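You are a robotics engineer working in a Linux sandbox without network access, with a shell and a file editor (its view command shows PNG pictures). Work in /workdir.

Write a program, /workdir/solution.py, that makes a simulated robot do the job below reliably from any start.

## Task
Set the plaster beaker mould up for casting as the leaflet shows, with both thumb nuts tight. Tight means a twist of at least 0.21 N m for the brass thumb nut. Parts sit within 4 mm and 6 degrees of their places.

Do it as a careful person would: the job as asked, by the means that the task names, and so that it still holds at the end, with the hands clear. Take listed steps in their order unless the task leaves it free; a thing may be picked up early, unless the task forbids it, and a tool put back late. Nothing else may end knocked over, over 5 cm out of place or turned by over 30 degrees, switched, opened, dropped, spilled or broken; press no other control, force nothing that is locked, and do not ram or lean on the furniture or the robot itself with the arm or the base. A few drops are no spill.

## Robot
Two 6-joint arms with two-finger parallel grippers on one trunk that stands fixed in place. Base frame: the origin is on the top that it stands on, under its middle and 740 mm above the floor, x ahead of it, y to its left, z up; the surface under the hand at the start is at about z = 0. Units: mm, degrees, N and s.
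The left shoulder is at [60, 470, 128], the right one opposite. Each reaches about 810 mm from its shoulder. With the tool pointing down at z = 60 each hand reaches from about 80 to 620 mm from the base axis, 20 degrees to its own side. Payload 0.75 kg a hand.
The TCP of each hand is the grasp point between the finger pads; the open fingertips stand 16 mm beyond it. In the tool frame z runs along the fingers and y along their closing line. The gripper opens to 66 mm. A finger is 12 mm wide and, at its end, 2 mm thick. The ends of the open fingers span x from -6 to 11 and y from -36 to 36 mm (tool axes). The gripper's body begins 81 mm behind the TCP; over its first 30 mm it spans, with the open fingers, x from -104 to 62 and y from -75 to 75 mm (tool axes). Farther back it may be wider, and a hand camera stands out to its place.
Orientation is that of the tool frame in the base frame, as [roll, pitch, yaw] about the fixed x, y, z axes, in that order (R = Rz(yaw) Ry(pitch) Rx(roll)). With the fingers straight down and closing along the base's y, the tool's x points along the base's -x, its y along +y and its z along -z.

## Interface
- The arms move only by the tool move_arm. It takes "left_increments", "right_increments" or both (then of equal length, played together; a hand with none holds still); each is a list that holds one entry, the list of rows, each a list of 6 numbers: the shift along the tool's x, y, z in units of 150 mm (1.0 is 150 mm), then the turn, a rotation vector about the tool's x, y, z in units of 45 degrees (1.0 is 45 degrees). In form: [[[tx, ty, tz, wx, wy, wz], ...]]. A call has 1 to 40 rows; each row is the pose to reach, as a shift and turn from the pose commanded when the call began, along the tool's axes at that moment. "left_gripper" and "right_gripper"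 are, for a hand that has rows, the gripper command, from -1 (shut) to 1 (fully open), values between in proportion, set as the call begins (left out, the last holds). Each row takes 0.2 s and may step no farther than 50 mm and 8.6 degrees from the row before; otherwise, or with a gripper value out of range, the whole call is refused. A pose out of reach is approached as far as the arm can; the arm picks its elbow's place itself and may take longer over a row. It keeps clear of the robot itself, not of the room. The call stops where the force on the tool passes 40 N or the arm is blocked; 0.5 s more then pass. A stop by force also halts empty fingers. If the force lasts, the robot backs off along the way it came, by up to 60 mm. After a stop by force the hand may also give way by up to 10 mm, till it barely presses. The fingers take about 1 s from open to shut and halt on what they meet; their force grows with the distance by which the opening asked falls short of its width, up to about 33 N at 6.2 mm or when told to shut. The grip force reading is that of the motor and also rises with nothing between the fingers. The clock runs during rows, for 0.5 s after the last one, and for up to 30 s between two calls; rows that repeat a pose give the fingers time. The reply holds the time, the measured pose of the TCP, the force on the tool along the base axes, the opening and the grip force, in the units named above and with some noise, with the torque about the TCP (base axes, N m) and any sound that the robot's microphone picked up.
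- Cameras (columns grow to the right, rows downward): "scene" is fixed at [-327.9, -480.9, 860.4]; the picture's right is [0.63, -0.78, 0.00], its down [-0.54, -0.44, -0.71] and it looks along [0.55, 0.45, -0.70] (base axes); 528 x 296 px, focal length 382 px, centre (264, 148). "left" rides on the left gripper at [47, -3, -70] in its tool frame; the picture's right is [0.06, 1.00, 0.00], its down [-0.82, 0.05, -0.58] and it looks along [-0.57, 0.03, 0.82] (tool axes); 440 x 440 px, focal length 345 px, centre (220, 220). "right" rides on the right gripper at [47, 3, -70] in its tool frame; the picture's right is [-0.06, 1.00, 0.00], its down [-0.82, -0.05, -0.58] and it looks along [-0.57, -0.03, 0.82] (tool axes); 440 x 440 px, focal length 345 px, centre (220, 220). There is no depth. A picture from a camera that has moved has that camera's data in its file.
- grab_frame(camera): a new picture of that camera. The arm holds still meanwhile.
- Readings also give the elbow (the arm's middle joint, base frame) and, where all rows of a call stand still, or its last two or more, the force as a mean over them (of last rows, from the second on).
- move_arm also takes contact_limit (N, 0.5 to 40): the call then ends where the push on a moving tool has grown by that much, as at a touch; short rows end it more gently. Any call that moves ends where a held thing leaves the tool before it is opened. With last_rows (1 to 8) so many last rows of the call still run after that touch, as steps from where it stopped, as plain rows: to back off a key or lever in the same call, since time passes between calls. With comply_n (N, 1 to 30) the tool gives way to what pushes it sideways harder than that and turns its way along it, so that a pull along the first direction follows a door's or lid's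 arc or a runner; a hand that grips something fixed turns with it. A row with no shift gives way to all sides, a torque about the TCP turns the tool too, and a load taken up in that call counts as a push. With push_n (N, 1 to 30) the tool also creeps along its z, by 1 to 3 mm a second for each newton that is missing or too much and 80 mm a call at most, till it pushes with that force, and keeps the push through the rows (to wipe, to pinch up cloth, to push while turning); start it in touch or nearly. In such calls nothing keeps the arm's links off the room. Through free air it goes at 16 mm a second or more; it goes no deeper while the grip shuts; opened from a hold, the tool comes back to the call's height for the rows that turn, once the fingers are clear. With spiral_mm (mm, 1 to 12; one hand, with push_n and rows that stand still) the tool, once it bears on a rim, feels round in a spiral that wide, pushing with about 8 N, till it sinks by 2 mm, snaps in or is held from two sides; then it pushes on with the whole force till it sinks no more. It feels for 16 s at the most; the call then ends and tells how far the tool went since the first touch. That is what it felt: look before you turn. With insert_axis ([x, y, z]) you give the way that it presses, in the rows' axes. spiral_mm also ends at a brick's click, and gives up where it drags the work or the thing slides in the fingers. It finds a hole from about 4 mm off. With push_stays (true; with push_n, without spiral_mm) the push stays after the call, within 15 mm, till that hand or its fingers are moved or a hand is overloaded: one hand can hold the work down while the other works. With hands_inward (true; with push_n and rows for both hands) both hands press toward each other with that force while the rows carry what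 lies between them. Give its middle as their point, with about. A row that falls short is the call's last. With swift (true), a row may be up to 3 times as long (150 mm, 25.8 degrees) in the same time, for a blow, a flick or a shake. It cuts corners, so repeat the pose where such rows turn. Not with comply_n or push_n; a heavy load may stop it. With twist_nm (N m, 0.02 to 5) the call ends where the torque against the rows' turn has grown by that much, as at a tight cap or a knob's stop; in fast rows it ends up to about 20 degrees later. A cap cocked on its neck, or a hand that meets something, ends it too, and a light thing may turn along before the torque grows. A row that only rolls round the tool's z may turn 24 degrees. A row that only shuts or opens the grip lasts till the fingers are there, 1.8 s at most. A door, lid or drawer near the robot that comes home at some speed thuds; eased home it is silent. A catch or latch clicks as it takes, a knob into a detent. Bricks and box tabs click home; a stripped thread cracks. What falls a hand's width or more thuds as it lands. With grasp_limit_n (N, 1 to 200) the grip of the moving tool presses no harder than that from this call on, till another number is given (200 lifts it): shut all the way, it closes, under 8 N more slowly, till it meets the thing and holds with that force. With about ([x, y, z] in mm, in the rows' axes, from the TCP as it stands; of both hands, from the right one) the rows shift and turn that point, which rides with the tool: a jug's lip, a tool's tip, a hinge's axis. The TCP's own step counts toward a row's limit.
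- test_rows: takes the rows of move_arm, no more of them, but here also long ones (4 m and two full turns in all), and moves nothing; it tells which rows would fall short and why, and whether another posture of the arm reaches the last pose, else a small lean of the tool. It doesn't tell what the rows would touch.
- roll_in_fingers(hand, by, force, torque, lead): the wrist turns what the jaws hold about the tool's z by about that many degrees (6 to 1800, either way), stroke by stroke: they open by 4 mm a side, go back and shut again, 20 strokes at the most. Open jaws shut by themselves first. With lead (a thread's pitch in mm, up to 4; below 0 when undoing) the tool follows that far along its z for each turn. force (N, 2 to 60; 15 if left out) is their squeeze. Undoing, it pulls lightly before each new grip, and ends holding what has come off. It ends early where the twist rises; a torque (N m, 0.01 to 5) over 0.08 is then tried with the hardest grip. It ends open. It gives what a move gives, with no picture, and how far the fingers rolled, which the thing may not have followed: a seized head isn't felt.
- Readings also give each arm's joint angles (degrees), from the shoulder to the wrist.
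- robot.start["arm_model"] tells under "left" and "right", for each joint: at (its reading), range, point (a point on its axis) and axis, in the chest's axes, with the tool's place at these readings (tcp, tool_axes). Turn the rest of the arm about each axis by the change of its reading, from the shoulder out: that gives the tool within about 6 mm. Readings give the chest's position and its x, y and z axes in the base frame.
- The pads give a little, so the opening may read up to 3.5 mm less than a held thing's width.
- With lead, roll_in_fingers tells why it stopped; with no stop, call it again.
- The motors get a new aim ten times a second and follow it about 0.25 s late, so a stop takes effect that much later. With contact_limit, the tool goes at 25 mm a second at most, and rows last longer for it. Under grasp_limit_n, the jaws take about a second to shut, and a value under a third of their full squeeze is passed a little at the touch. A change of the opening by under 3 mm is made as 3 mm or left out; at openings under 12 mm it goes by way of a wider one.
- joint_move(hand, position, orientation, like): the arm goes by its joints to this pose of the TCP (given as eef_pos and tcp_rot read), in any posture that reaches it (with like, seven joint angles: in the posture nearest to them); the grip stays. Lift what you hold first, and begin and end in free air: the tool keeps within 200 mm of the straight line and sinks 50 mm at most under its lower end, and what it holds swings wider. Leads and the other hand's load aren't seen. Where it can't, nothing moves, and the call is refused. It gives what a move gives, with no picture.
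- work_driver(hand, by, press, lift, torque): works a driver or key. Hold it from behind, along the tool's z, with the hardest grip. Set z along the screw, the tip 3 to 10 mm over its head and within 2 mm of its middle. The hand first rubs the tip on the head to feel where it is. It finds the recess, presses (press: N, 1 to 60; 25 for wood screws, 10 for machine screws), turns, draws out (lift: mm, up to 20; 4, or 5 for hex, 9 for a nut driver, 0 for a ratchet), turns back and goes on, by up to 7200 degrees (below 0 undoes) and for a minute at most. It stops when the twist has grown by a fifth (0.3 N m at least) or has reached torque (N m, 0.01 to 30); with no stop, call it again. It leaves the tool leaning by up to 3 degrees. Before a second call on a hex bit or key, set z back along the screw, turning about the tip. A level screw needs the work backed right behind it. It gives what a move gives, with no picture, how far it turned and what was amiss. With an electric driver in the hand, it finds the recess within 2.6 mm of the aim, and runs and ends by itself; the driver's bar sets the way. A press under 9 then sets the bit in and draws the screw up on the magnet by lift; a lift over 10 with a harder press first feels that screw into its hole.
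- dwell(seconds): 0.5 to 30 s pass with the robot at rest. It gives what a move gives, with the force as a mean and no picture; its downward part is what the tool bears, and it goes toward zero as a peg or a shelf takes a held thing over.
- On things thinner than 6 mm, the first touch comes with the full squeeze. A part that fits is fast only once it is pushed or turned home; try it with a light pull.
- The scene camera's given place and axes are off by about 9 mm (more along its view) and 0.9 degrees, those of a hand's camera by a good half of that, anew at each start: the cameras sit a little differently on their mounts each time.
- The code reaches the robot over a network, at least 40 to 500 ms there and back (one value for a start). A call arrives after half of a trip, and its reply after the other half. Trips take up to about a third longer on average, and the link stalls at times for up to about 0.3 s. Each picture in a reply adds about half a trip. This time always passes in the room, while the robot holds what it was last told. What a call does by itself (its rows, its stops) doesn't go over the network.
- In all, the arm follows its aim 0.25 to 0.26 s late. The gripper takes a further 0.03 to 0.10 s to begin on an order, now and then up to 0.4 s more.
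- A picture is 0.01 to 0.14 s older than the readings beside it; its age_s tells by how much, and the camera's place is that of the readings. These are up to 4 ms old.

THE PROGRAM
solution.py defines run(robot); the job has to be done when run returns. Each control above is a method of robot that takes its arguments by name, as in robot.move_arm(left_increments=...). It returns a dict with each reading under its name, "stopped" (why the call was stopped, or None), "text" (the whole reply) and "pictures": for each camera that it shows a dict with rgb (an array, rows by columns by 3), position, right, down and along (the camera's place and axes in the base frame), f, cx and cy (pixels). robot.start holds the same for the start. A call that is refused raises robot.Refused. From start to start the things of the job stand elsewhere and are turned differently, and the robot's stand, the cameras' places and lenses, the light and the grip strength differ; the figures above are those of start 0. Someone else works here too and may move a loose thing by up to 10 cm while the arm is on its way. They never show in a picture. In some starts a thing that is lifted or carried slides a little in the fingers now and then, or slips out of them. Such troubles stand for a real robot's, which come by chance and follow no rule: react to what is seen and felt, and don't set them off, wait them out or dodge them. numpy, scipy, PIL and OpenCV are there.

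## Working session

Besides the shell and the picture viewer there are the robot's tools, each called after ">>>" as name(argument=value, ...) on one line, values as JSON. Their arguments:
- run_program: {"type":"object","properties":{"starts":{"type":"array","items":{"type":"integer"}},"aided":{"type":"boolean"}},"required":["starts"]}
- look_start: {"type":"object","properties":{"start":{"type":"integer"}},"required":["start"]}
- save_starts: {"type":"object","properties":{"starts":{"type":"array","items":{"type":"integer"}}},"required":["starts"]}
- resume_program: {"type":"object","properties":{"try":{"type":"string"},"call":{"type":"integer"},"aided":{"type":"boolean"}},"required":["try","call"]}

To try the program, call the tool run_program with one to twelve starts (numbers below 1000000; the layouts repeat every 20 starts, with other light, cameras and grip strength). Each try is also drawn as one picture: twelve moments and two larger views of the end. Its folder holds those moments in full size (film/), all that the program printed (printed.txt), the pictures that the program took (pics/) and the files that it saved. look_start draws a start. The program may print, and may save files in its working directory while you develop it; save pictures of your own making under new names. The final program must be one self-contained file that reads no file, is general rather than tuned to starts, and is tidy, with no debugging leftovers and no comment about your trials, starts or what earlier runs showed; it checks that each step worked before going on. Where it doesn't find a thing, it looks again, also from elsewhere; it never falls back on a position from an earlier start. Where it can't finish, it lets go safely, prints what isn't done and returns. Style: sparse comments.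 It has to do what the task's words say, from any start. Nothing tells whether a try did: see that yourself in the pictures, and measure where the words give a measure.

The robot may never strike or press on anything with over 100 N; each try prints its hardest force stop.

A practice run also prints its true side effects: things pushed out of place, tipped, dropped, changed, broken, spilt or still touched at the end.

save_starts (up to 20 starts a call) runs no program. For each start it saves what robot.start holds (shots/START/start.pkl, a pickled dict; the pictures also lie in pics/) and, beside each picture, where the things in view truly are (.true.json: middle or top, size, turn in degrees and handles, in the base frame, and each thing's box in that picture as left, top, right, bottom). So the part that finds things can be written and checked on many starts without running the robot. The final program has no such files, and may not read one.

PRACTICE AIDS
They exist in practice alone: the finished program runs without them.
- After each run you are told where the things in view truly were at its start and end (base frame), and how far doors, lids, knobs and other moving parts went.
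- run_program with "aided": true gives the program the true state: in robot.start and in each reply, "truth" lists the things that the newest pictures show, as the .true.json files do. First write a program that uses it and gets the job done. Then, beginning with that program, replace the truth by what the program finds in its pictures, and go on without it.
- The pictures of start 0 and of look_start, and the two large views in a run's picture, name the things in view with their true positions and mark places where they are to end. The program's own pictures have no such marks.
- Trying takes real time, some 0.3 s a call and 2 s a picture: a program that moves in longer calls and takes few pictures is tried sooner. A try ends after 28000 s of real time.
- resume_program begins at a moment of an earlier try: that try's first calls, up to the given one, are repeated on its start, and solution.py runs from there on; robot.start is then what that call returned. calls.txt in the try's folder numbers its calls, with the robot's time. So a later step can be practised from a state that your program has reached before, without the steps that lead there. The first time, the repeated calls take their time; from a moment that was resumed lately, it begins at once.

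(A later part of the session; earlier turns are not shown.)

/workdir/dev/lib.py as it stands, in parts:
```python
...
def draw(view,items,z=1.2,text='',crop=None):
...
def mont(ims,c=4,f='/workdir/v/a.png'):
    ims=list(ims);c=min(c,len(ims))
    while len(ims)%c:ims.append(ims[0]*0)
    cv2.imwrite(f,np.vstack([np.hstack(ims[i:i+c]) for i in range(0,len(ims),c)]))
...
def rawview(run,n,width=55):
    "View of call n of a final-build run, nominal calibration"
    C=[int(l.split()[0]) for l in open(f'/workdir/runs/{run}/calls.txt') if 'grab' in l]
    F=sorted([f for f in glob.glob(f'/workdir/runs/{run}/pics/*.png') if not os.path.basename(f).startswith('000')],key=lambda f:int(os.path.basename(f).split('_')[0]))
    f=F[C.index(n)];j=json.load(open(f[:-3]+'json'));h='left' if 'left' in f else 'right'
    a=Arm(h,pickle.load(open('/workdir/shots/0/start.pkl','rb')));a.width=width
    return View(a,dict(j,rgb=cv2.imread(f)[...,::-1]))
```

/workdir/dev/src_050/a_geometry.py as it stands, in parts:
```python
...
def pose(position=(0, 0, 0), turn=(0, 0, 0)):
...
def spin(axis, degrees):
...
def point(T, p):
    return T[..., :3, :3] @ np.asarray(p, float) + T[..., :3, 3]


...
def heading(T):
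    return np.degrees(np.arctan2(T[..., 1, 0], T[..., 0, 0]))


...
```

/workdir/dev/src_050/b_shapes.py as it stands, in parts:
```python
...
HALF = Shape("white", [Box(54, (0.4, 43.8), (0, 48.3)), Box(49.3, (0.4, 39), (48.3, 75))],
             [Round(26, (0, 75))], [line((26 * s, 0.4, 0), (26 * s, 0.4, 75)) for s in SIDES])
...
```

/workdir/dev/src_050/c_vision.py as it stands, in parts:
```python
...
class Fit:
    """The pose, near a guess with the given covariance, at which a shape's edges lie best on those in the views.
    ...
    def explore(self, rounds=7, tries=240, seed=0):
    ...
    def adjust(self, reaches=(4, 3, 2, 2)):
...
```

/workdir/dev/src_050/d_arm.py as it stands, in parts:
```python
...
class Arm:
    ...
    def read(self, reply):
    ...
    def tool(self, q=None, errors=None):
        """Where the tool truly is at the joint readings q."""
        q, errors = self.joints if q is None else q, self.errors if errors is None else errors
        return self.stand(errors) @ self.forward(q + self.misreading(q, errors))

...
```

View /workdir/v/a.png

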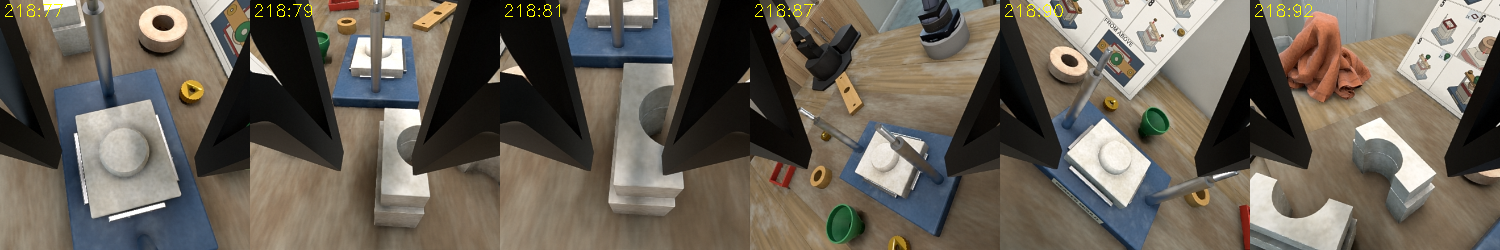

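```bash
cd /workdir; cat src/c_vision.py; cat src/g_plan.py
```

```text
# ---------------------------------------------------------------- pictures

DIRECTIONS, PIXEL_DOUBT = 8, 1.5
GROUND = np.array([130.0, 116.0, 94.0], np.float32)
FINGER_TIP, WIDEST = 16.0, 66.0
# Outline of the finger on the +y side with the grip shut, in the tool frame.
FINGER_LINES = [((-2.3, 0.2, 16), (-16.7, 4.2, -24)), ((-2.3, 0.2, 16), (7.8, 0.2, 16)),
                ((7.8, 2, 16), (13, 13.2, -10))]


class Fingers:
    """The fingers' outline as the hand's own camera sees it."""

    colour = None

    def __init__(self, width):
        one = np.vstack([line(a, b, 1.0) for a, b in FINGER_LINES]) + (0, width / 2, 0, 0, 0, 0)
        self.lines = np.vstack([one, one * (1, -1, 1, 1, -1, 1)])

    def edges(self, eye):
        return self.lines


def ramp(value, start, end):
    return np.clip((value - start) / (end - start), 0, 1)


class View:
    """A hand camera's picture, with the joint readings at which it was taken."""

    def __init__(self, arm, picture):
        self.arm, self.width = arm, arm.width
        self.joints = arm.inverse(camera_pose(picture) @ inv(arm.given_mount))
        self.rgb = np.asarray(picture["rgb"], np.float32)
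        self.focal, self.centre = picture["f"], np.array([picture["cx"], picture["cy"]]) - 0.5
        self.last = np.array(self.rgb.shape[1::-1]) - 1

    @property
    def camera(self):
        return self.arm.camera(self.joints)

    def pixels(self, p):
        return p[..., :2] / np.maximum(p[..., 2:], 1) * self.focal + self.centre

    def index(self, pixels):
        u = np.clip(pixels + 0.5, 0, self.last).astype(np.intp)
        return u[..., 1], u[..., 0]

    @cached_property
    def frame(self):
        return np.pad(np.ones(self.last[::-1] - 5, bool), 3)

    @cached_property
    def free(self):
        """Pixels that the fingers don't cover."""
        covered = np.zeros(self.frame.shape, np.uint8)
        finger = np.vstack([np.reshape(FINGER_LINES, (-1, 3)), [(-22, 4, -42), (-22, 24, -42), (25, 21, -40)]])
        carriage = np.array(list(product((-22, 24), (10, 45), [-42])))
        for side, corners in product(SIDES, (finger, carriage)):
            p = apply(inv(self.arm.mount()), (corners + (0, self.width / 2, 0)) * (1, side, 1))
            cv2.fillConvexPoly(covered, cv2.convexHull(self.pixels(p).round().astype(np.int32)), 1)
        return self.frame & (cv2.dilate(covered, np.ones((11, 11))) == 0)

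    @cached_property
    def chamfer(self):
        """For each direction, the distance to the nearest edge that runs that way."""
        level = cv2.GaussianBlur(np.log(self.rgb + 20), (0, 0), 0.9)
        gx, gy = cv2.Sobel(level, -1, 1, 0) / 8, cv2.Sobel(level, -1, 0, 1) / 8
        best = (gx * gx + gy * gy).argmax(2)[..., None]
        gx, gy = np.take_along_axis(gx, best, 2)[..., 0], np.take_along_axis(gy, best, 2)[..., 0]
        edge = (cv2.Canny(np.int16(gx * 2000), np.int16(gy * 2000), 50, 110, L2gradient=True) > 0) & self.free
        way = np.arctan2(gx, -gy) / np.pi * DIRECTIONS
        maps = []
        for k in range(DIRECTIONS):
            alike = abs((way - k + DIRECTIONS / 2) % DIRECTIONS - DIRECTIONS / 2) < 1
            maps.append(cv2.distanceTransform(np.uint8(~(edge & alike)), cv2.DIST_L2, 3))
        return np.uint8(np.minimum(maps, 60) * 4)

    @cached_property
    def colours(self):
        """For each material, how much each pixel looks like it."""
        r, g, b = np.moveaxis(np.log(cv2.GaussianBlur(self.rgb, (0, 0), 1) * self.arm.balance + 6), 2, 0)
        red, blue, light = r - g, b - g, g - np.log(GROUND[1])
        pale, glare = ramp(light, 0.2, 0.5) * ramp(red + 0.55 * blue, -0.07, -0.03), ramp(self.rgb[..., 0], 235, 252)
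        rosy = ramp(light, -0.6, 0.45) * ramp(red + 0.55 * blue, -0.01, 0.02)
        shares = {
            "blue": ramp(blue - red, 0.15, 0.35) * ramp(blue, 0.03, 0.15),
            "white": ramp(abs(red + 0.04), 0.12, 0.08) * ramp(abs(blue + 0.08), 0.2, 0.12) * ramp(light, -1.2, 0.45),
            "pink": np.maximum(ramp(abs(red - 0.14), 0.12, 0.08), 0.7 * glare) * np.maximum(rosy, pale),
            "wood": ramp(abs(red - 0.26), 0.115, 0.08) * ramp(abs(blue + 0.52), 0.28, 0.2),
            "brass": ramp(abs(red - 0.2), 0.35, 0.22) * ramp(blue - 0.5 * light, -0.62, -0.82),
            "red": ramp(red, 0.4, 0.6) * ramp(red + blue, 0.3, 0.48),
            "green": ramp(red, -0.2, -0.4) * ramp(blue, -0.1, -0.25),
        }
        return {name: np.uint8(255 * share) for name, share in shares.items()}

    def colour(self, name, at=...):
        return self.colours[name][at] / np.float32(255)

    def likeness(self, shape, T):
        if shape.colour is None:
            return 0.0
        at = self.index(self.pixels(apply(T, shape.inner)))
        return np.where(self.free[at], self.colour(shape.colour, at), 0.6).mean(-1)

    def overlap(self, shape, poses, screens):
        """For each pose, how well what shows of the shape coincides with its colour round there (0 to 1)."""
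        corners = np.clip(self.pixels(apply(poses, shape.outer)).reshape(-1, 2), 0, self.last)
        pixels = np.random.default_rng(0).uniform(corners.min(0) - 8, corners.max(0) + 8, (3000, 2))
        pixels = pixels[self.free[self.index(pixels)]]
        rays = unit(np.c_[pixels - self.centre, np.full(len(pixels), self.focal)])

        def depth(body, T):
            return body.depth(inv(T)[:3, 3], rays @ T[:3, :3])

        limit = np.min([depth(*screen) for screen in screens], 0)
        shown, alike = np.array([depth(shape, T) < limit for T in poses]), self.colour(shape.colour, self.index(pixels))
        return shown @ alike / (np.maximum(shown, alike).sum(1) + 1)

    def visible(self, shape, T, screens=(), most=260):
        """Edge samples of a shape at pose T that show; screens may hide them. All poses are in the camera's frame."""
        edges = shape.edges(inv(T)[:3, 3])
        p = apply(T, edges[:, :3])
        shown = (self.frame if isinstance(shape, Fingers) else self.free)[self.index(self.pixels(p))] & (p[:, 2] > 20)
        for other, where in screens:
            back = inv(where)
            shown[shown] = ~other.hides(apply(back, p[shown]), back[:3, 3], -0.7)
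        edges = edges[shown]
        return edges[np.linspace(0, len(edges) - 1, min(most, len(edges))).astype(int)]

    def closeness(self, edges, T, blur):
        """How near the picture's edges lie to the samples (0 to 1), for many poses T."""
        R = np.swapaxes(T[:, :3, :3], 1, 2).astype(np.float32)
        p, d = np.float32(edges[:, :3]) @ R + np.float32(T[:, None, :3, 3]), np.float32(edges[:, 3:]) @ R
        way = np.arctan2(d[..., 1] * p[..., 2] - p[..., 1] * d[..., 2], d[..., 0] * p[..., 2] - p[..., 0] * d[..., 2])
        at = self.index(self.pixels(p))
        gap = self.chamfer[(np.rint(way * (DIRECTIONS / np.pi)).astype(np.intp) % DIRECTIONS, *at)]
        worth = 1 / (1 + (np.arange(256, dtype=np.float32) / 4 / blur) ** 2)
        return np.where(self.free[at], worth[gap], 0.3).mean(1)

    def match(self, edges, T, reach):
        """For each sample, the picture's edge across it: place, normal and weight."""
        u = self.pixels(apply(T, edges[:, :3]))
        along = unit(self.pixels(apply(T, edges[:, :3] + 0.5 * edges[:, 3:])) - u)
        across = along[:, ::-1] * (-1, 1)
        s = np.arange(-reach - 1, reach + 1.1, 0.5)
        grid = u[:, None, None] + s[:, None, None] * across[:, None, None] \
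            + np.arange(-2, 3)[:, None] * along[:, None, None]
        grid = np.float32(grid).reshape(len(u), -1, 2)
        strip = cv2.remap(self.rgb, grid, None, cv2.INTER_CUBIC, borderMode=cv2.BORDER_REPLICATE)
        strip = strip.reshape(len(u), len(s), 5, 3).mean(2)
        slope = norm(strip[:, 2:] - strip[:, :-2], axis=2) / (strip.mean((1, 2))[:, None] + 30)
        a, b, c, s = slope[:, :-2], slope[:, 1:-1], slope[:, 2:], s[2:-2]
        merit = ((b >= c) & (b > a)) * 0.6 * np.tanh(b / 0.6) * np.exp(-1.2 * (s / reach) ** 2)
        at = np.arange(len(u)), merit.argmax(1)
        found = s[at[1]] + 0.5 * np.clip(0.5 * (a - c)[at] / ((a - 2 * b + c)[at] - 1e-9), -0.5, 0.5)
        return u + found[:, None] * across, across, ramp(merit[at], 0.025, 0.1)


class Sighting:
    """A shape's edges matched in one view."""

    def __init__(self, view, shape, T, reach, screens=()):
        self.view, self.reach = view, reach
        edges = view.visible(shape, T, screens)
        self.points, self.count = edges[:, :3], len(edges)
        self.place, self.across, self.weight = \
            view.match(edges, T, reach) if len(edges) else (np.zeros((0, 2)), np.zeros((0, 2)), np.zeros(0))

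    def misses(self, T):
        p = apply(T, self.points)
        scale = np.maximum(1, 170 / np.maximum(p[:, 2], 20))
        return ((self.view.pixels(p) - self.place) * self.across).sum(1), p, scale

    def support(self, T):
        miss, _, scale = self.misses(T)
        return float((self.weight * (abs(miss) < scale)).sum())

    def equations(self, T):
        """Normal equations for a nudge of T."""
        miss, p, scale = self.misses(T)
        slope = np.c_[self.across, -(self.across * p[:, :2]).sum(1) / p[:, 2]] * (self.view.focal / p[:, 2:])
        slope = slope @ T[:3, :3]
        J = np.hstack([slope, np.radians(np.cross(self.points, slope))])
        w = self.weight / (1 + (miss / np.maximum(0.45 * self.reach, 0.8 * scale)) ** 2) ** 2 / scale ** 2
        return J.T @ (J * w[:, None]), J.T @ (w * miss)


class Fit:
    """The pose, near a guess with the given covariance, at which a shape's edges lie best on those in the views.

    Screens are things that may hide it.
    """

    def __init__(self, shape, views, guess, doubt, screens=()):
        self.shape, self.guess, self.x = shape, guess, np.zeros(6)
        self.doubt = np.diag(np.square(doubt, dtype=float)) if np.ndim(doubt) == 1 else doubt
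        self.views = [(view, back, [(s.shape, back @ s.pose) for s in screens])
                      for view, back in ((view, inv(view.camera)) for view in views)]

    @property
    def pose(self):
        return self.guess @ nudge(self.x)

    @property
    def quality(self):
        alike = np.mean([view.likeness(self.shape, back @ self.pose) for view, back, _ in self.views])
        return self.support * min(1, 0.4 + 1.5 * alike)

    @property
    def evidence(self):
        """Grows with the length of the edges that the fit accounts for."""
        return (self.quality - 0.35) * sum(map(len, self.samples(2000)))

    def samples(self, most):
        return [view.visible(self.shape, back @ self.pose, screens, most) for view, back, screens in self.views]

    def explore(self, rounds=7, tries=240, seed=0):
        random = np.random.default_rng(seed)
        cover, stiffness = self.doubt, inv(self.doubt)
        for k, blur in enumerate(np.geomspace(7, 1.5, rounds)):
            if k % 4 == 0:
                samples = self.samples(110)
            x = np.vstack([self.x, random.multivariate_normal(self.x, cover, tries, method="cholesky")])
            poses, merit = self.guess @ nudge(x), -0.004 * (x @ stiffness * x).sum(1)
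            for (view, back, _), edges in zip(self.views, samples):
                if len(edges):
                    T, share = back @ poses, len(edges) / sum(map(len, samples))
                    merit += share * (view.closeness(edges, T, blur) + 0.5 * view.likeness(self.shape, T))
            elite = x[np.argsort(-merit)[:tries // 12]]
            self.x, self.merit, cover = elite[0], merit.max(), 0.8 * np.cov(elite.T) + 0.08 * cover
        return self

    def adjust(self, reaches=(4, 3, 2, 2)):
        stiffness = PIXEL_DOUBT ** 2 * inv(self.doubt)
        for reach in reaches:
            seen = [(Sighting(view, self.shape, back @ self.pose, reach, screens), back)
                    for view, back, screens in self.views]
            for _ in range(3):
                H, g = map(sum, zip(*[sighting.equations(back @ self.pose) for sighting, back in seen]))
                self.x = self.x - np.linalg.solve(H + stiffness, g + stiffness @ self.x)
        self.certainty = H / PIXEL_DOUBT ** 2
        self.count = sum(sighting.count for sighting, _ in seen)
        self.support = sum(sighting.support(back @ self.pose) for sighting, back in seen) / (self.count + 5)
        return self


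# ---------------------------------------------------------------- parts

HOVER, APPROACH, RELAY_COST = 10, 34, 12
FROM_BELOW, FROM_BESIDE = pose(), spin(0, 90)


class Pinch:
    """One way to grip a part. A place is the part's point at the fingers' point pad, and the tool's heading there."""

    def __init__(self, places, width, opening, lean=36, pad=(2.7, 0, 11), facing=DOWN):
        self.width, self.opening = width, opening
        options = list(product(places, (0, 180), range(-lean, lean + 1, 6)))
        self.grips = np.array([pose(at) @ spin(2, turn) @ facing @ spin(2, roll) @ spin(1, lean) @ inv(pose(pad))
                               for (*at, turn), roll, lean in options])
        self.costs = np.array([abs(lean / 14) ** 2.7 + (point(spin(2, -turn), at)[0] / 15) ** 2
                               for (*at, turn), _, lean in options])


class Kind:
    """How a part is handled. The first pinch seats it, the others are for righting it.

    Entry is the height above its seat from which its neighbours guide it, drop that at which it is let go.
    Rests are the spans of tilt at which it may be laid down. Held top to bottom, it is tipped upright by the sway.
    """

    def __init__(self, shape, symmetry, pinches, entry, rests, drop=0, weight=0.5, squeeze=200, sway=36):
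        self.shape, self.pinches, self.rests, self.sway = shape, pinches, rests, sway
        self.entry, self.drop, self.weight, self.squeeze = entry, drop, weight, squeeze
        self.twins = spin(2, np.arange(symmetry) * 360 / symmetry)
        self.turns = np.arange(0, 360 / symmetry, 5) if symmetry <= 2 else np.zeros(1)

    def approach(self, grips):
        """The side from which the part comes to its seat, and its slant: a half foot ahead, the hoop far wall first."""
        if self.shape is HOOP:
            way = -np.round(grips[..., :3, 3] / (75, 60, np.inf))
            wall = pose(-way * HOOP.holes[0].hi)
            return way, wall @ pose(turn=5.5 * np.cross(UP, way)) @ inv(wall)
        return (np.array([0, 1, 0]), spin(0, -1.2)) if self.shape is HALF else (np.zeros(3), pose())


KINDS = {
    "foot block": Kind(FOOT, 2, [Pinch([(0, 0, 27, turn) for turn in range(0, 180, 10)], 49, 66)],
                       8, [(0, 20)], weight=3.0),
    "half": Kind(HALF, 1, [Pinch([(0, 32.2, 69, 0)], 14, 34, 48, (2.4, 0, 3)),
                           Pinch([(38 * s, 5, 36, 180) for s in SIDES], 29, 46, 48,
                                 facing=FROM_BESIDE @ spin(2, 90)),
                           Pinch([(0, 39, 24.2, 0)], 48, 63, 6, (2.7, 0, 15), FROM_BESIDE)]
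                 + [Pinch([(44 * s, 22, 34, 0)], 44, 60, 48, facing=spin(1, -90 * s)) for s in SIDES],
< truncated lines 296-326 >
... * self.shape.middle) @ spin(0, 180)
        self.put(where)
        self.lost = False

    def distrust(self, hand, pinch):
        """What it costs each of the pinch's grips that the hand has failed with like ones."""
        grips = self.kind.twins[:, None] @ pinch.grips
        return sum(4 * (abs(between(grip, grips)).max(-1) < 15).any(0) for user, grip in self.failures if user is hand)

    def nearest_twin(self, goal):
        """Its pose, turned within its symmetry as near to the goal as it comes."""
        turn, period = heading(inv(self.pose) @ goal), 360 / len(self.kind.twins)
        return self.pose @ spin(2, turn if period < 180 else period * round(turn / period))


# ---------------------------------------------------------------- planning

def gripper_balls(width):
    """Balls that fill the gripper, as rows of centre (tool frame) and radius."""
    balls = []
    for back in (1, 4, 8, 14, 22, 32, 44, 58, 74):
        flare = min(back, 52)
        radius = 1 + 0.17 * flare
        balls += [(x, side * (width / 2 + 0.09 * flare + radius), FINGER_TIP - back, radius + 0.03 * flare)
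                  for x in np.linspace(radius - 2.3 - 0.36 * flare, 7.8 + 0.3 * flare - radius, 3) for side in SIDES]
    balls += [(x, y, -87, 21) for x in (-10, 10) for y in range(-60, 61, 20)]
    balls += [(x, 0, -81, 19) for x in (36, 50)]
    balls += [(x, y, z, 22) for x in (-90, -66) for y in (-11, 11) for z in (-99, -122)]
    return np.array(balls + [(0, 0, z, 45) for z in (-125, -160, -200)])


class Room:
    """The things on the bench, and the ways among them."""

    FAR = 40.0

    def __init__(self, hands):
        self.hands, self.level, self.spare = hands, [], 3
        self.fixtures = [Thing(TRUNK, pose())] + [Thing(COLUMN, pose(hand.shoulder * FLAT)) for hand in hands]
        self.things, self.clutter = [], []

    def besides(self, *things):
        return [thing for thing in self.things if thing not in things and not thing.lost]

    def gap(self, points, radii, things):
        """The least distance, up to FAR, from each set of balls to the things."""
        radii = np.broadcast_to(radii, points.shape[:-1])
        gaps = np.full(radii.shape, self.FAR)
        for thing in things + self.fixtures:
            p = apply(inv(thing.pose), points)
            near = np.maximum(thing.shape.lo - p, p - thing.shape.hi).max(-1) - radii < gaps
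            if near.any():
                gaps[near] = np.minimum(gaps[near], thing.shape.distance(p[near]) - radii[near])
        return gaps.min(-1)

    def tool_gap(self, T, width, things, floor=0):
        balls = gripper_balls(width)
        points = apply(T, balls[:, :3])
        above = points[..., 2] - balls[:, 3]
        above = np.where(balls[:, 2] < -10, above - BOARD_TOP, self.FAR * (above > floor))
        return np.minimum(self.gap(points, balls[:, 3], things), above.min(-1))

    def arm_gap(self, hand, q):
        """The room around the forearm, the gripper and what it holds, at the joints q."""
        things, T = self.besides(hand.held) + ([] if hand.held else self.clutter), hand.tool(q)
        gaps = [self.tool_gap(T, hand.width if hand.held else WIDEST, things),
                self.gap(np.linspace(*hand.links(q)[:2], 8, axis=-2), 35, things)]
        if hand.held:
            gaps.append(self.gap(apply(T @ hand.held.local, hand.held.shape.outer), 3, things))
        return np.min(gaps, 0)

    def detour(self, hand, stations):
        """The stations of a carry, shifted sideways so that the part passes beside other things and not over them."""
        part, way = hand.held, (stations[-1] - stations[0])[:3, 3] * FLAT
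        shifts, aside = np.arange(-180, 181, 15), unit(np.cross(UP, way))
        T = pose(np.outer(shifts, aside)) @ stations[:, None]
        outline = apply(T @ part.local, part.shape.outer)
        outline[..., 2] += BOARD_TOP - outline[..., 2].min(-1, keepdims=True)
        beyond = np.maximum(np.min(self.level, 0) - T[..., :2, 3], T[..., :2, 3] - np.max(self.level, 0)).max(-1)
        prices = 1 + 8 * ramp(self.gap(outline, 0, self.besides(part)), 28, 0) ** 2 + 30 * ramp(beyond, 30, 150) ** 2 \
            + 30 * ~hand.reaches(hand.solve(T), 1) + 30 * ramp(self.tool_gap(raised(T, 60), hand.width, []), 35, 15)
        change = abs(shifts[:, None] - shifts)
        strides = np.hypot(norm(way) / len(stations), change) + 1e4 * (change > 30)
        totals, choices = 1e6 * abs(shifts), []
        for price in prices[1:]:
            costs = totals + strides * price[:, None]
            totals, choices = costs.min(1), [costs.argmin(1)] + choices
        chosen = [len(shifts) // 2]
        for choice in choices:
            chosen.insert(0, choice[chosen[0]])
        smooth = np.r_[0, np.convolve(shifts[chosen], (0.25, 0.5, 0.25), "valid"), 0]
        return pose(np.outer(smooth, aside)) @ stations

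    def route(self, hand, q, roundabout=True):
        """A low way to the joints q that has room, as legs of joints: up, across and down."""
        ends = hand.tool(np.array([hand.joints, q]))
        length = norm(ends[0, :2, 3] - ends[1, :2, 3])
        stations = hand.tool(np.linspace(hand.joints, q, int(max(length / 15, abs(q - hand.joints).max() / 8)) + 2))
        roundabout = roundabout and hand.held and length > 80
        stations = self.detour(hand, stations) if roundabout else stations
        hang = apply(hand.held.local, hand.held.shape.outer) @ -stations[:, 2, :3].T if hand.held else 80
        heights = np.arange(max(ends[:, 2, 3].min(), (BOARD_TOP + 22 + np.max(hang)) * (length > 50)), 400, 12)
        grid = hand.leaning(raised(stations[:, None], heights - stations[:, 2, 3:]))
        rolled_over = abs(grid[..., 5] - hand.solve(stations)[:, 5:]) > 90
        room = np.where(rolled_over, -np.inf, np.minimum(self.arm_gap(hand, grid), 20))
        level = (room - 0.05 * heights).argmax(1)
        level[[0, -1]] = np.maximum(level[[0, -1]], abs(heights - ends[:, 2, 3:]).argmin(1))
        level = np.max([level, np.r_[level[1:], 0], np.r_[0, level[:-1]]], 0)
        level = np.minimum(np.maximum.accumulate(level), np.maximum.accumulate(level[::-1])[::-1])
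        level = abs(np.arange(len(heights)) - level[:, None] + 99 * (room < room.max(1, keepdims=True) - 10)).argmin(1)
        if room[np.arange(len(grid)), level].min() < np.clip(min(room[0].max() - 12, room[-1].max() - 3), -20, 3):
            if roundabout:
                return self.route(hand, q, False)
            raise Trouble("there is no free way")
        up, down = (hand.leaning(raised(T, np.arange(10, heights[k] - T[2, 3], 10)))
                    for T, k in zip(ends, level[[0, -1]]))
        T = hand.tool(grid[np.arange(len(grid)), level])
        T[0], T[-1] = T[0] if len(up) else ends[0], T[-1] if len(down) else ends[1]
        across = hand.solve(np.concatenate([blend(A, B, [0, 0.33, 0.67]) for A, B in zip(T, T[1:])] + [T[-1:]]))
        return up, hand.limited(across), [*down[::-1], q] if len(down) else []

    def effort(self, hand, part, T, opening, rise=30, floor=BOARD_TOP, spare=None):
        """What it costs to hold the part with the tool at the poses T; infinite where it can't be done."""
        spare = self.spare if spare is None else spare
        q, high = hand.solve(T), hand.solve(raised(T, rise))
        able = hand.reaches(q, spare) & hand.reaches(high, spare) & hand.reaches(hand.solve(backed(T, APPROACH))) \
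            & (T[..., 2, 2] < -0.4)
        costs = np.full(able.shape, np.inf)
        if able.any():
            T = T[able]
            ways = np.array([T, raised(T, 15), raised(T, 35), *raised(backed(T, APPROACH), [[0], [30], [60], [95]])])
            gaps = self.tool_gap(ways, opening, self.besides(part), floor)
            gap = np.minimum(gaps[0] + 1.5, gaps[1:].min(0)) + 3 - spare
            costs[able] = np.where(gap > 1, 30 / np.maximum(gap, 1), np.inf) + hand.strain(high[able]) \
                + (tilt(T @ DOWN) / 25) ** 2 + (5 * T[:, 2, 1]) ** 2
        return costs

    def taking(self, hand, part, where, pinch):
        """The effort of taking the part at that pose, by twin and grip."""
        floor = min(apply(where, part.shape.outer)[:, 2].min(), BOARD_TOP)
        T = where @ part.kind.twins[:, None] @ pinch.grips
        return self.effort(hand, part, T, pinch.opening, floor=floor) + part.distrust(hand, pinch)

    def seating(self, hand, part, goal, grips, spare=None):
        """The effort of seating the part, by twin and grip."""
        kind, grips = part.kind, part.kind.twins[:, None] @ grips
        T = raised(goal, kind.drop) @ kind.approach(grips)[1] @ grips
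        return self.effort(hand, part, T, kind.pinches[0].opening, kind.entry + HOVER - kind.drop, spare=spare)

    def places(self, part, hands, count):
        """The roomiest places on the level board in easy reach of the hands, some way apart."""
        low, high = np.min(self.level, 0), np.max(self.level, 0)
        grid = np.array(list(product(*map(np.arange, low - 90, high + 30, (15, 15)), [30])))
        inset = np.minimum(grid[:, :2] - low, high - grid[:, :2]).min(1)
        reach = norm(grid[:, None, :2] - [hand.shoulder[:2] for hand in hands], axis=2)
        merit = self.gap(grid[:, None], (part.shape.hi - part.shape.lo)[1] / 2 + 15, self.besides(part)) \
            + 3 * np.clip(inset, -10, 20) - abs(reach - 400).max(1) / 5 - np.maximum(0, reach.max(1) - 580)
        places = []
        for _ in range(count):
            places.append(grid[merit.argmax()] * FLAT + BOARD_TOP * UP)
            merit[norm(grid - grid[merit.argmax()], axis=1) < 35] = -np.inf
        return np.array(places)

    def spots(self, part, places, turns):
        """The free poses of the part at the places, turned as given, with what their lack of room costs."""
        outline = apply(turns, part.shape.outer)
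        feet = np.c_[outline.mean(1)[:, :2], outline[..., 2].min(1)]
        poses = (pose(places[:, None] - feet) @ turns).reshape(-1, 4, 4)
        gaps = self.gap(apply(poses, np.vstack([part.shape.outer, part.shape.middle])), 0, self.besides(part))
        middles = point(poses, part.shape.middle)[:, :2]
        inset = np.minimum(middles - np.min(self.level, 0), np.max(self.level, 0) - middles).min(1)
        return poses[gaps > 12], 60 / gaps[gaps > 12] + 1.5 * RELAY_COST * ramp(inset[gaps > 12], 20, -10)

    def laying(self, hand, part, places, grip, opening, steepest=180):
        """The cost and the pose of laying the part down in that grip, as nearly upright as can be."""
        sways = part.kind.sway * np.array([-1, 0, 1] if abs(grip[2, 1]) > 0.7 else [0])
        sway, lean = np.array(list(product(sways, range(-60, 61, 3)))).T
        turns = DOWN @ spin(0, sway) @ spin(1, lean) @ inv(grip)
        rests = part.kind.rests + [(0, 94 - sways.max())] * (len(sways) > 1)
        fitting = np.any([(lo <= tilt(turns)) & (tilt(turns) <= min(hi, steepest)) for lo, hi in rests], 0)
        order = np.argsort((tilt(turns) / 2 + (lean / 25) ** 2)[fitting])
        for turn in turns[fitting][order][:12:2]:
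            spots, costs = self.spots(part, places, spin(2, np.arange(0, 360, 30)) @ turn)
            costs = costs + self.effort(hand, part, spots @ grip, opening) + tilt(turn) / 2
            if np.isfinite(costs).any():
                return costs.min(), spots[costs.argmin()]
        return np.inf, None

    def shifts(self, part, steepest, limit):
        """Plans that cost less than the limit for moving the part to a roomy place, in any pinch."""
        for hand, pinch in product(self.hands, part.kind.pinches):
            take = self.taking(hand, part, part.pose, pinch) + pinch.costs + 2 * RELAY_COST
            places = self.places(part, [hand], 6)
            for k in np.argsort(take.min(0))[:24]:
                if take[:, k].min() < limit:
                    cost, spot = self.laying(hand, part, places, pinch.grips[k], pinch.opening, steepest)
                    limit = min(limit, take[:, k].min() + cost)
                    yield take + np.where(np.arange(len(pinch.grips)) == k, cost, np.inf), hand, pinch, spot

    def plan(self, part, goal):
        """The hand, the pinch and the grip to take the part with, and a spot to lay it on at first if need be."""
        kind, pinch = part.kind, part.kind.pinches[0]
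        takes = [self.taking(hand, part, part.pose, pinch) + pinch.costs for hand in self.hands]
        seats = [self.seating(hand, part, goal, pinch.grips).min(0) for hand in self.hands]
        plans = [(take + seat, hand, pinch, None) for hand, take, seat in zip(self.hands, takes, seats)]

        def best():
            return min(plans, key=lambda plan: plan[0].min())

        if best()[0].min() > np.min(takes) + np.min(seats + pinch.costs) + RELAY_COST:
            needed = [hand for hand, take, seat in zip(self.hands, takes, seats)
                      if take.min() <= np.min(takes) or (seat + pinch.costs).min() <= np.min(seats + pinch.costs)]
            for spot, cramp in zip(*self.spots(part, self.places(part, needed, 16), spin(2, kind.turns[::6]))):
                there = [self.taking(hand, part, spot, pinch).min(0) for hand in self.hands]
                rest = min(np.min(np.add(there, seats) + pinch.costs),
                           np.min(np.min(there + pinch.costs, 1) + np.min(seats + pinch.costs, 1)) + RELAY_COST)
                rest += RELAY_COST + cramp
                plans += [(take + put + rest, hand, pinch, spot) for hand, take, put in zip(self.hands, takes, there)]
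        if best()[0].min() > 5 * RELAY_COST:
            plans += self.shifts(part, max(tilt(part.pose) - 30, 4), best()[0].min())
        if np.isinf(best()[0].min()):
            plans += self.shifts(part, 180, np.inf)
        costs, hand, pinch, spot = best()
        if np.isinf(costs.min()):
            raise Trouble(f"no grip takes the {part.name} to its place")
        twin, grip = np.unravel_index(costs.argmin(), costs.shape)
        return hand, pinch, kind.twins[twin] @ pinch.grips[grip], spot

    def plan_strokes(self, nut):
        """The hand, the grip at a stroke's start and the stroke's angle for turning a nut clockwise."""
        twins, pinch, plans = nut.kind.twins, nut.kind.pinches[0], []
        T = nut.pose @ twins[:, None] @ pinch.grips
        for hand, steps in product(self.hands, (12, 8, 6)):
            costs, roll = self.effort(hand, nut, T, pinch.opening, 20, spare=2) + pinch.costs, hand.solve(T)[..., 5]
            costs = np.mean([np.roll(costs, k, 0) for k in range(steps + 1)], 0) + 60 / steps
            costs[np.roll(roll, steps, 0) < roll] = np.inf
            twin, grip = np.unravel_index(costs.argmin(), costs.shape)
            plans.append((costs.min(), hand, twins[twin] @ pinch.grips[grip], steps * 360 / len(twins)))
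        cost, *plan = min(plans, key=lambda plan: plan[0])
        if np.isinf(cost):
            raise Trouble("no hand can turn the nut")
        return plan
```

```bash
cd /workdir; cat > /tmp/k.py <<'E'
exec(open('/workdir/dev/lib.py').read())
ims=[]
for n in (79,81):
    v=rawview('050_start218',n,34)
    print(n,v.arm.tool(v.joints)[:3,3])
    res=[]
    for y in range(255,340,12):
      for yaw in (83,90,97):
        g=pose((286+22,y,12))@spin(2,yaw)
        f=Fit(HALF,[v],g,[9,9,6,3,3,6]).explore().adjust()
        res.append((f.quality,point(f.pose,HALF.middle).round(0),round(heading(f.pose)),f))
    res.sort(key=lambda r:-r[0])
    seen=[]
    for r in res:
        if all(norm(r[1]-s)>8 for s in seen):
            seen.append(r[1]);print(round(r[0],2),r[1],r[2],r[3].count)
            if len(seen)<3: ims.append(draw(v,[(HALF,inv(v.camera)@r[3].pose)],0.9,f'{n} {r[0]:.2f} {r[1]}'))
mont(ims,4)
E
python3 /tmp/k.py
```

```text
79 [297.96 326.71 172.79]
0.71 [275. 271.  46.] 93 260
0.64 [275. 265.  40.] 93 260
0.56 [276. 277.  63.] 90 260
0.53 [273. 317.  48.] 93 260
0.39 [276. 317.  58.] 87 160
0.38 [275. 299.  56.] 90 252
0.37 [282. 338.  59.] 82 178
81 [286.88 304.72 121.1 ]
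0.67 [278. 271.  48.] 93 260
0.61 [278. 248.  57.] 94 260
0.59 [274. 329.  48.] 93 218
0.54 [276. 281.  59.] 94 260
0.49 [274. 323.  58.] 93 258
0.36 [283. 340.  51.] 79 134
0.32 [276. 304.  52.] 94 166
```

View /workdir/v/a.png

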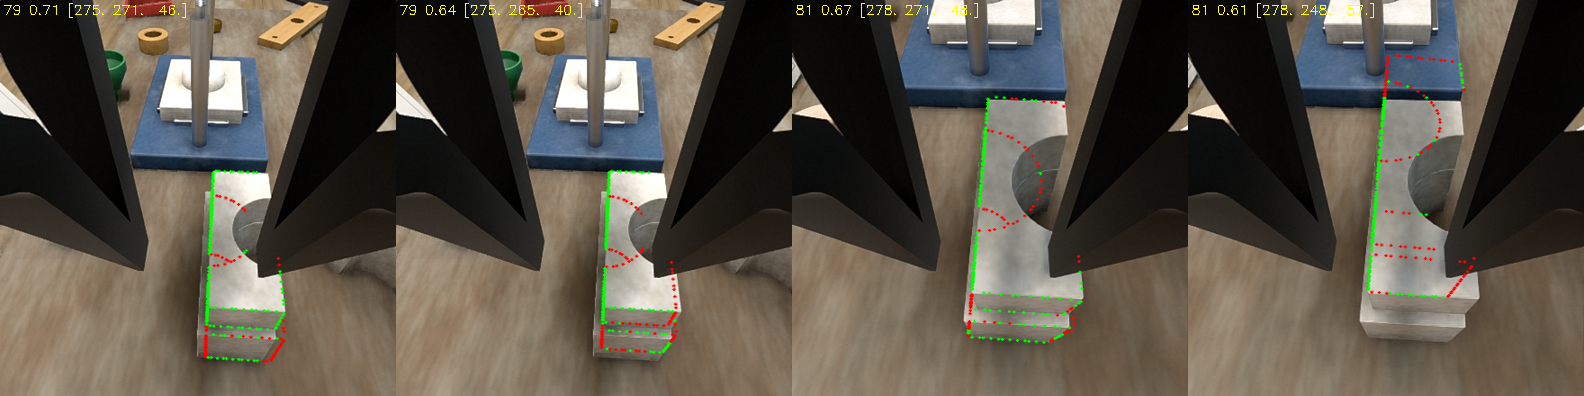

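```bash
cd /workdir; sed -i 's/286+22/286-22/; s/(83,90,97)/(-83,-90,-97)/' /tmp/k.py; python3 /tmp/k.py; cat src/f_bench.py | sed -n 100,206p; sed -n 48,80p src/g_plan.py
```

```text
79 [297.96 326.71 172.79]
0.95 [280. 272.  46.] -87 260
0.67 [280. 278.  53.] -87 260
0.32 [280. 345.  51.] -97 185
0.27 [275. 332.  57.] -92 188
81 [286.88 304.72 121.1 ]
0.96 [279. 271.  47.] -87 260
0.54 [278. 279.  56.] -86 260
0.47 [273. 343.  50.] -87 131
0.36 [283. 345.  47.] -104 139
0.36 [277. 335.  44.] -101 143
0.28 [278. 304.  47.] -88 175
        merits[shape.distance(apply(inv(found[-1]) @ T, shape.outer)).max(1) < 2 + shape.size / 25] = 0
    return found


def possible(shape, T, others):
    """Whether a shape at that pose rests on the bench or on another thing, and is in none of them."""
    inner, outer = apply(T, shape.inner), apply(T, shape.creases[:, :3])
    borne = outer[:, 2].min() < BOARD_TOP + 16
    for other in others:
        if (other.shape.distance(apply(inv(other.pose), inner)) < 0).mean() > 0.3:
            return False
        borne |= other.shape is not LEAFLET and other.shape.distance(apply(inv(other.pose), outer)).min() < 10
    return borne


def search(shape, views, others, turns, any_way=False):
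    """The fits of a shape that lies somewhere in the views, apart from the other things, the best first."""
    found = candidates(shape, views, pose(BOARD_TOP * UP), turns, 6, others)
    guesses = [(T, seed) for score, T in found if score > 0.7 * found[0][0] for seed in range(2)]
    if any_way:
        rests = pose(turn=[(90, 0, 0), (180, 0, 0), (-90, 0, 0), (0, 90, 0), (0, -90, 0)])
        for rest in rests if len(turns) > 1 else rests[:2]:
            rest = raised(rest, BOARD_TOP - apply(rest, shape.outer)[:, 2].min())
            guesses += [(T, 0) for _, T in candidates(shape, views, rest, range(0, 360, 6), 3, others, 0.2)]
        guesses += [(T, 0) for T in tumbled(shape, views, others, 20)]
    doubt, fits = [5, 5, 4, 20, 20, 1] if shape is NUT else [5, 5, 4, 6, 6, 5], []
    for T, seed in guesses:
        chosen = best_views(shape, views, T, others)
        if chosen:
            fits.append(Fit(shape, chosen, T, doubt, others).explore(seed=seed).adjust())
    if any_way:
        for fit in sorted(fits, key=lambda fit: -fit.quality)[:6]:
            fits.append(Fit(shape, [view for view, _, _ in fit.views], fit.pose, doubt, others).explore().adjust())
    fits = [fit for fit in fits if fit.count > shape.size and possible(shape, fit.pose, others)]
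    return sorted(fits, key=lambda fit: -fit.quality)


class Calibration:
    """Both arms' errors and the base's place, kept together in one Kalman filter."""

    VIEW_DOUBT = np.diag([0.4, 0.4, 0.5, 0.12, 0.12, 0.1]) ** 2

    def __init__(self, arms):
        size = len(Arm.ERROR_SPREAD)
        self.slots = {arm.side: slice(size * k, size * k + size) for k, arm in enumerate(arms)}
        self.x = np.zeros(2 * size + 3)
        self.doubt = np.diag(np.square(2 * Arm.ERROR_SPREAD + [20, 20, 6]))
        for arm in arms:
            arm.errors = self.x[self.slots[arm.side]]

    def base(self, x=None):
        x = self.x if x is None else x
        return pose(x[..., -3:-1] @ np.eye(3)[:2] + BOARD_TOP * UP) @ spin(2, x[..., -1])

    def loosen(self, shift, turn):
        self.doubt[-3:, -3:] += np.diag([shift, shift, turn]) ** 2

    @staticmethod
    def slope(model, x):
        T = model(x + 0.01 * np.eye(len(x) + 1, len(x), -1))
        return between(T[0], T[1:]).T / 0.01

    def update(self, model, seen, certainty, noise):
        noise = noise + inv(certainty / 3 + 1e-4 * np.eye(6))
        x = self.x
        for _ in range(4):
            J = self.slope(model, x)
            gain = self.doubt @ J.T @ inv(J @ self.doubt @ J.T + noise)
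            x = self.x + gain @ (between(model(x), seen) + J @ (x - self.x))
        self.x[:] = x
        self.doubt = self.doubt - gain @ J @ self.doubt
        self.doubt = (self.doubt + self.doubt.T) / 2

    def see_fingers(self, views):
        arm, view = views[0].arm, copy(views[0])
        view.rgb, view.free = np.minimum(np.max([v.rgb for v in views], 0), 110), view.frame
        fits = [Fit(Fingers(view.width), [view], arm.tool(view.joints), [6, 6, 6, 0.5, 0.5, 0.5])
                .explore(9, 400, seed).adjust() for seed in range(4)]
        fit = max(fits, key=lambda f: f.support)
        if fit.support < 0.6:
            raise Trouble(f"the {arm.side} camera doesn't show its fingers")
        self.update(lambda x: inv(arm.mount(x[..., self.slots[arm.side]])), inv(view.camera) @ fit.pose,
                    fit.certainty, np.diag([0.1, 0.1, 0.1, 0.3, 0.3, 0.3]) ** 2)
        arm.balance = GROUND / np.median(np.vstack([v.rgb[v.free] for v in views]), 0)

    def see_base(self, view, screens=()):
        def model(x):
            return inv(view.arm.camera(view.joints, x[..., self.slots[view.arm.side]])) @ self.base(x)

        def best_fit():
            J = self.slope(model, self.x)
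            doubt = 2 * (J @ self.doubt @ J.T + self.VIEW_DOUBT)
            rounds, tries, seeds = (10, 400, 4) if np.trace(doubt) > 30 else (4, 150, 1)
            return max((Fit(BASE, [view], self.base(), doubt, screens).explore(rounds, tries, seed).adjust()
                        for seed in range(seeds)), key=lambda fit: fit.support)

        fit, before = best_fit(), self.doubt.copy()
        if fit.count > 150 and (fit.support < 0.6 or fit.x @ inv(fit.doubt) @ fit.x > 9):
            self.loosen(8, 4)
            moved = best_fit()
            fit, self.doubt = (moved, self.doubt) if moved.support > max(0.6, fit.support - 0.02) else (fit, before)
        if fit.support < 0.5 or fit.count < 60:
            return None
        self.update(model, inv(view.camera) @ fit.pose, fit.certainty, self.VIEW_DOUBT)
        return fit


                 + [Pinch([(44 * s, 22, 34, 0)], 44, 60, 48, facing=spin(1, -90 * s)) for s in SIDES],
                 13, [(0, 14), (80, 100)], weight=2.8, sway=64),
    "hoop": Kind(HOOP, 2, [Pinch([(x, 43, 15, 0) for x in (-20, 0, 20)]
                                 + [(53, y, 15, 90) for y in (-24, 0, 24)], 6, 22),
                           Pinch([(0, 42, 9, 0), (52, 0, 9, -90)], 18, 36, facing=FROM_BESIDE)],
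                 37, [(0, 58)], drop=19.5),
    "collar": Kind(COLLAR, 24, [Pinch([(0, 24.2, 28, 0)], 21, 37, 48, (2.5, 0, 6)),
                                Pinch([(0, 0, 3, 0)], 48, 64, 54, (2.7, 0, 13), FROM_BELOW),
                                Pinch([(0, 31, 21, 0)], 22, 38, facing=FROM_BESIDE)],
                   10, [(0, 58), (80, 103)], weight=1.4),
    "bar": Kind(BAR, 2, [Pinch([(x, 0, 7.5, 0) for x in range(0, 46, 15)], 44, 60),
                         Pinch([(0, 17, 6, 0)], 12, 30, facing=FROM_BESIDE)], 36.5, [(0, 58)]),
    "nut": Kind(NUT, 24, [Pinch([(0, 0, 11.5, 0)], 29, 44, 60, (0, 0, 9)),
                          Pinch([(0, 0, 9, 0)], 29, 44, 54, (2.7, 0, 12), FROM_BELOW),
                          Pinch([(0, 0, 11.5, 0)], 29, 44, 12, (0, 0, 9), spin(1, 102)),
                          Pinch([(0, 0, 8.5, 0)], 17, 32, 18, facing=FROM_BESIDE)], 17, [(0, 58), (80, 103)]),
    "funnel": Kind(FUNNEL, 24, [Pinch([(0, 0, 46, 0)], 56, 66, 48),
                                Pinch([(0, 0, 10, 0)], 22, 40, 60, facing=FROM_BELOW),
                                Pinch([(0, 0, 47, 0)], 56, 66, facing=spin(1, 90))],
                   20, [(0, 7), (66, 110)], squeeze=10),
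}


class Part(Thing):
    def __init__(self, name):
        self.name, self.kind, self.lost = name, KINDS[name], True
        self.pinch, self.failures = self.kind.pinches[0], []
        super().__init__(self.kind.shape, pose(-1000 * UP))

    def found(self, where):
        if self.shape in (HOOP, BAR) and tilt(where) > 90:
            where = where @ pose(2 * self.shape.middle) @ spin(0, 180)
        self.put(where)
```

View /workdir/v/a.png

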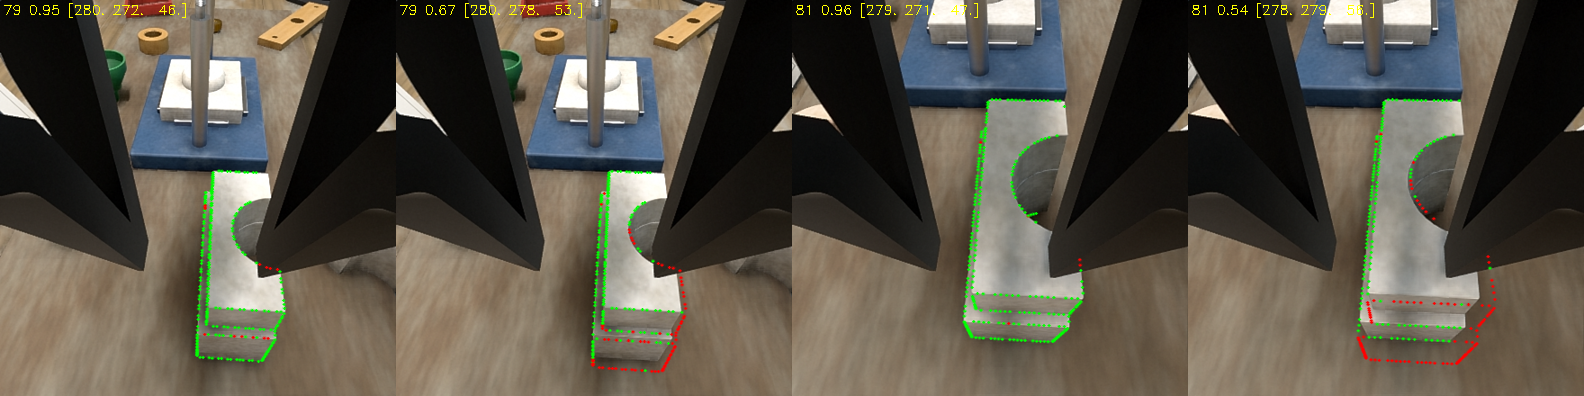

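```bash
cd /workdir; sed -n 1,101p src/f_bench.py; for d in runs/*; do [ -f $d/fits.pkl ] && [ -d $d/pics ] && echo -n "$(basename $d):$(ls $d/pics/*.png 2>/dev/null| wc -l) "; done; nproc; df -h /workdir | tail -1
```

```text
# ---------------------------------------------------------------- finding things

CELL, CUBE = 5.0, 6.0
AREA_LOW, AREA_CELLS, CUBES = np.array([-20.0, -620.0]), (130, 250), (108, 208, 36)


def plan_view(views, colour, height):
    """Over a grid at that height, how far the views agree on the colour."""
    total, count = np.zeros((2, *AREA_CELLS[::-1]), np.float32)
    grid = np.array([[CELL, 0, AREA_LOW[0]], [0, CELL, AREA_LOW[1]], [0, 0, height], [0, 0, 1]])
    cells = np.indices(total.shape)
    for view in views:
        lens = np.array([[view.focal, 0, view.centre[0], 0], [0, view.focal, view.centre[1], 0], [0, 0, 1, 0]])
        H = lens @ inv(view.camera) @ grid
        shown, alike = (cv2.warpPerspective(np.float32(image), H, AREA_CELLS, flags=cv2.WARP_INVERSE_MAP)
                        for image in (view.free, view.colour(colour)))
        shown *= H[2, 0] * cells[1] + H[2, 1] * cells[0] + H[2, 2] > 20
        total, count = total + shown * alike, count + shown
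    return (total + 0.1) / (count + 0.4)


def candidates(shape, views, rest, turns, most, others=(), least=0.3):
    """The poses, as turns and shifts of the pose rest, at which the shape's colour shows best."""
    poses = spin(2, np.asarray(turns, float)) @ rest
    spots = np.rint(apply(poses, np.vstack([shape.inner, shape.around])) / (CELL, CELL, 8)).astype(int)
    signs = [1] * len(shape.inner) + [-0.5] * len(shape.around)
    rim = abs(spots[..., :2]).max()
    vacant = np.ones(AREA_CELLS[::-1], np.float32)
    for other in others:
        behind = [(-12, 210 * s, 0) for s in SIDES] + [(300, 210 * s, 0) for s in SIDES]
        outline = (apply(other.pose, behind if other.shape is LEAFLET else other.shape.inner)[:, :2] - AREA_LOW) / CELL
        cv2.fillConvexPoly(vacant, cv2.convexHull(np.int32(outline.round())), 0)
    layers = {z: np.pad(vacant * plan_view(views, shape.colour, 8 * z), rim, constant_values=0.25)
              for z in np.unique(spots[..., 2])}
    score = np.array([sum(sign * layers[z][rim + y:, rim + x:][:AREA_CELLS[1], :AREA_CELLS[0]]
                          for sign, (x, y, z) in zip(signs, spot)) for spot in spots]) / len(shape.inner)
    found = []
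    while len(found) < most and score.max() > least:
        k, y, x = np.unravel_index(score.argmax(), score.shape)
        found.append((score[k, y, x], pose((*(AREA_LOW + CELL * np.array([x, y])), 0)) @ poses[k]))
        score[np.arange(k - 4, k + 5) % len(poses), max(y - 4, 0):y + 5, max(x - 4, 0):x + 5] = 0
    return found


def best_views(shape, views, T, screens, most=3):
    def worth(view):
        near = norm(view.camera[:3, 3] - T[:3, 3])
        shown = view.free[view.index(view.pixels(apply(inv(view.camera) @ T, shape.inner)))].mean()
        return shown > 0.2 and shown * len(Fit(shape, [view], T, np.ones(6), screens).samples(2000)[0]) / near

    ranked = sorted(((worth(view), k) for k, view in enumerate(views)), reverse=True)[:most]
    return [views[k] for value, k in ranked if value > 0.3 * ranked[0][0]]


def hull(shape, views, others):
    """Over a grid of cubes, how far the views agree on the shape's colour where no other thing accounts for it."""
    cubes = np.float32(np.moveaxis(np.indices(CUBES), 0, -1) * CUBE + (*AREA_LOW, CUBE / 2))
    total, count = np.zeros((2, *CUBES), np.float32)
    for view in views:
        back, alike = np.float32(inv(view.camera)), view.colour(shape.colour)
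        for other in others:
            p, covered = apply(back @ other.pose, other.shape.outer), np.zeros(alike.shape, np.uint8)
            if (p[:, 2] > 30).sum() > 2:
                cv2.fillConvexPoly(covered, cv2.convexHull(np.int32(view.pixels(p[p[:, 2] > 30]))), 1)
            if other.shape is LEAFLET or (alike * covered).sum() > 0.3 * covered.sum():
                alike[covered > 0] = np.minimum(alike[covered > 0], 0.45)
        p = cubes @ back[:3, :3].T + back[:3, 3]
        at = view.index(view.pixels(p))
        shown = view.free[at] & (p[..., 2] > 30)
        total, count = total + shown * alike[at], count + shown
    score = total / (count + 0.7)
    for other in others:
        score[score > 0.2] *= other.shape.distance(apply(inv(other.pose), cubes[score > 0.2])) > -1
    return cubes, score


def tumbled(shape, views, others, most):
    """The poses, any way up and at any height, at which the shape's colour shows best."""
    random = np.random.default_rng(0)
    cubes, score = hull(shape, views, others)
    padded, inner = np.pad(score, 1), shape.inner - shape.middle

    def merit(T):
        at = np.clip(np.rint((apply(T, inner) - cubes[0, 0, 0]) / CUBE), -1, CUBES).astype(int) + 1
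        return padded[at[..., 0], at[..., 1], at[..., 2]].mean(-1)

    odds = np.float64(score.ravel()) ** 8 + 1e-12
    T = pose(cubes.reshape(-1, 3)[random.choice(len(odds), 6000, p=odds / odds.sum())],
             Rotation.from_quat(random.normal(size=(6000, 4))).as_rotvec(degrees=True))
    T = T @ pose(-random.choice(inner, len(T)))
    T = T[np.argsort(-merit(T))[:300]]
    for size in np.geomspace(1, 0.15, 14):
        spread = size * np.repeat([shape.size / 20, 16], 3) * (np.arange(12) > 0)[:, None]
        tries = T[:, None] @ nudge(random.normal(size=(len(T), 12, 6)) * spread)
        T = tries[np.arange(len(T)), merit(tries).argmax(1)]
    merits, T, found = merit(T), T @ pose(-shape.middle), []
    least = max(0.3, 0.75 * merits.max())
    while len(found) < most and merits.max() > least:
        found.append(T[merits.argmax()])
        merits[shape.distance(apply(inv(found[-1]) @ T, shape.outer)).max(1) < 2 + shape.size / 25] = 0
    return found
039_start107:138 039_start127:106 040_start127:46 041_start121:125 041_start122:93 041_start123:95 041_start124:96 041_start125:101 041_start128:119 041_start129:107 041_start131:94 041_start135:148 041_start147:117 042_start135:210 043_start135:21 044_start135:10 048_start121:212 049_start121:70 2
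/dev/vda        252G  3.9G   78G   5% /
```

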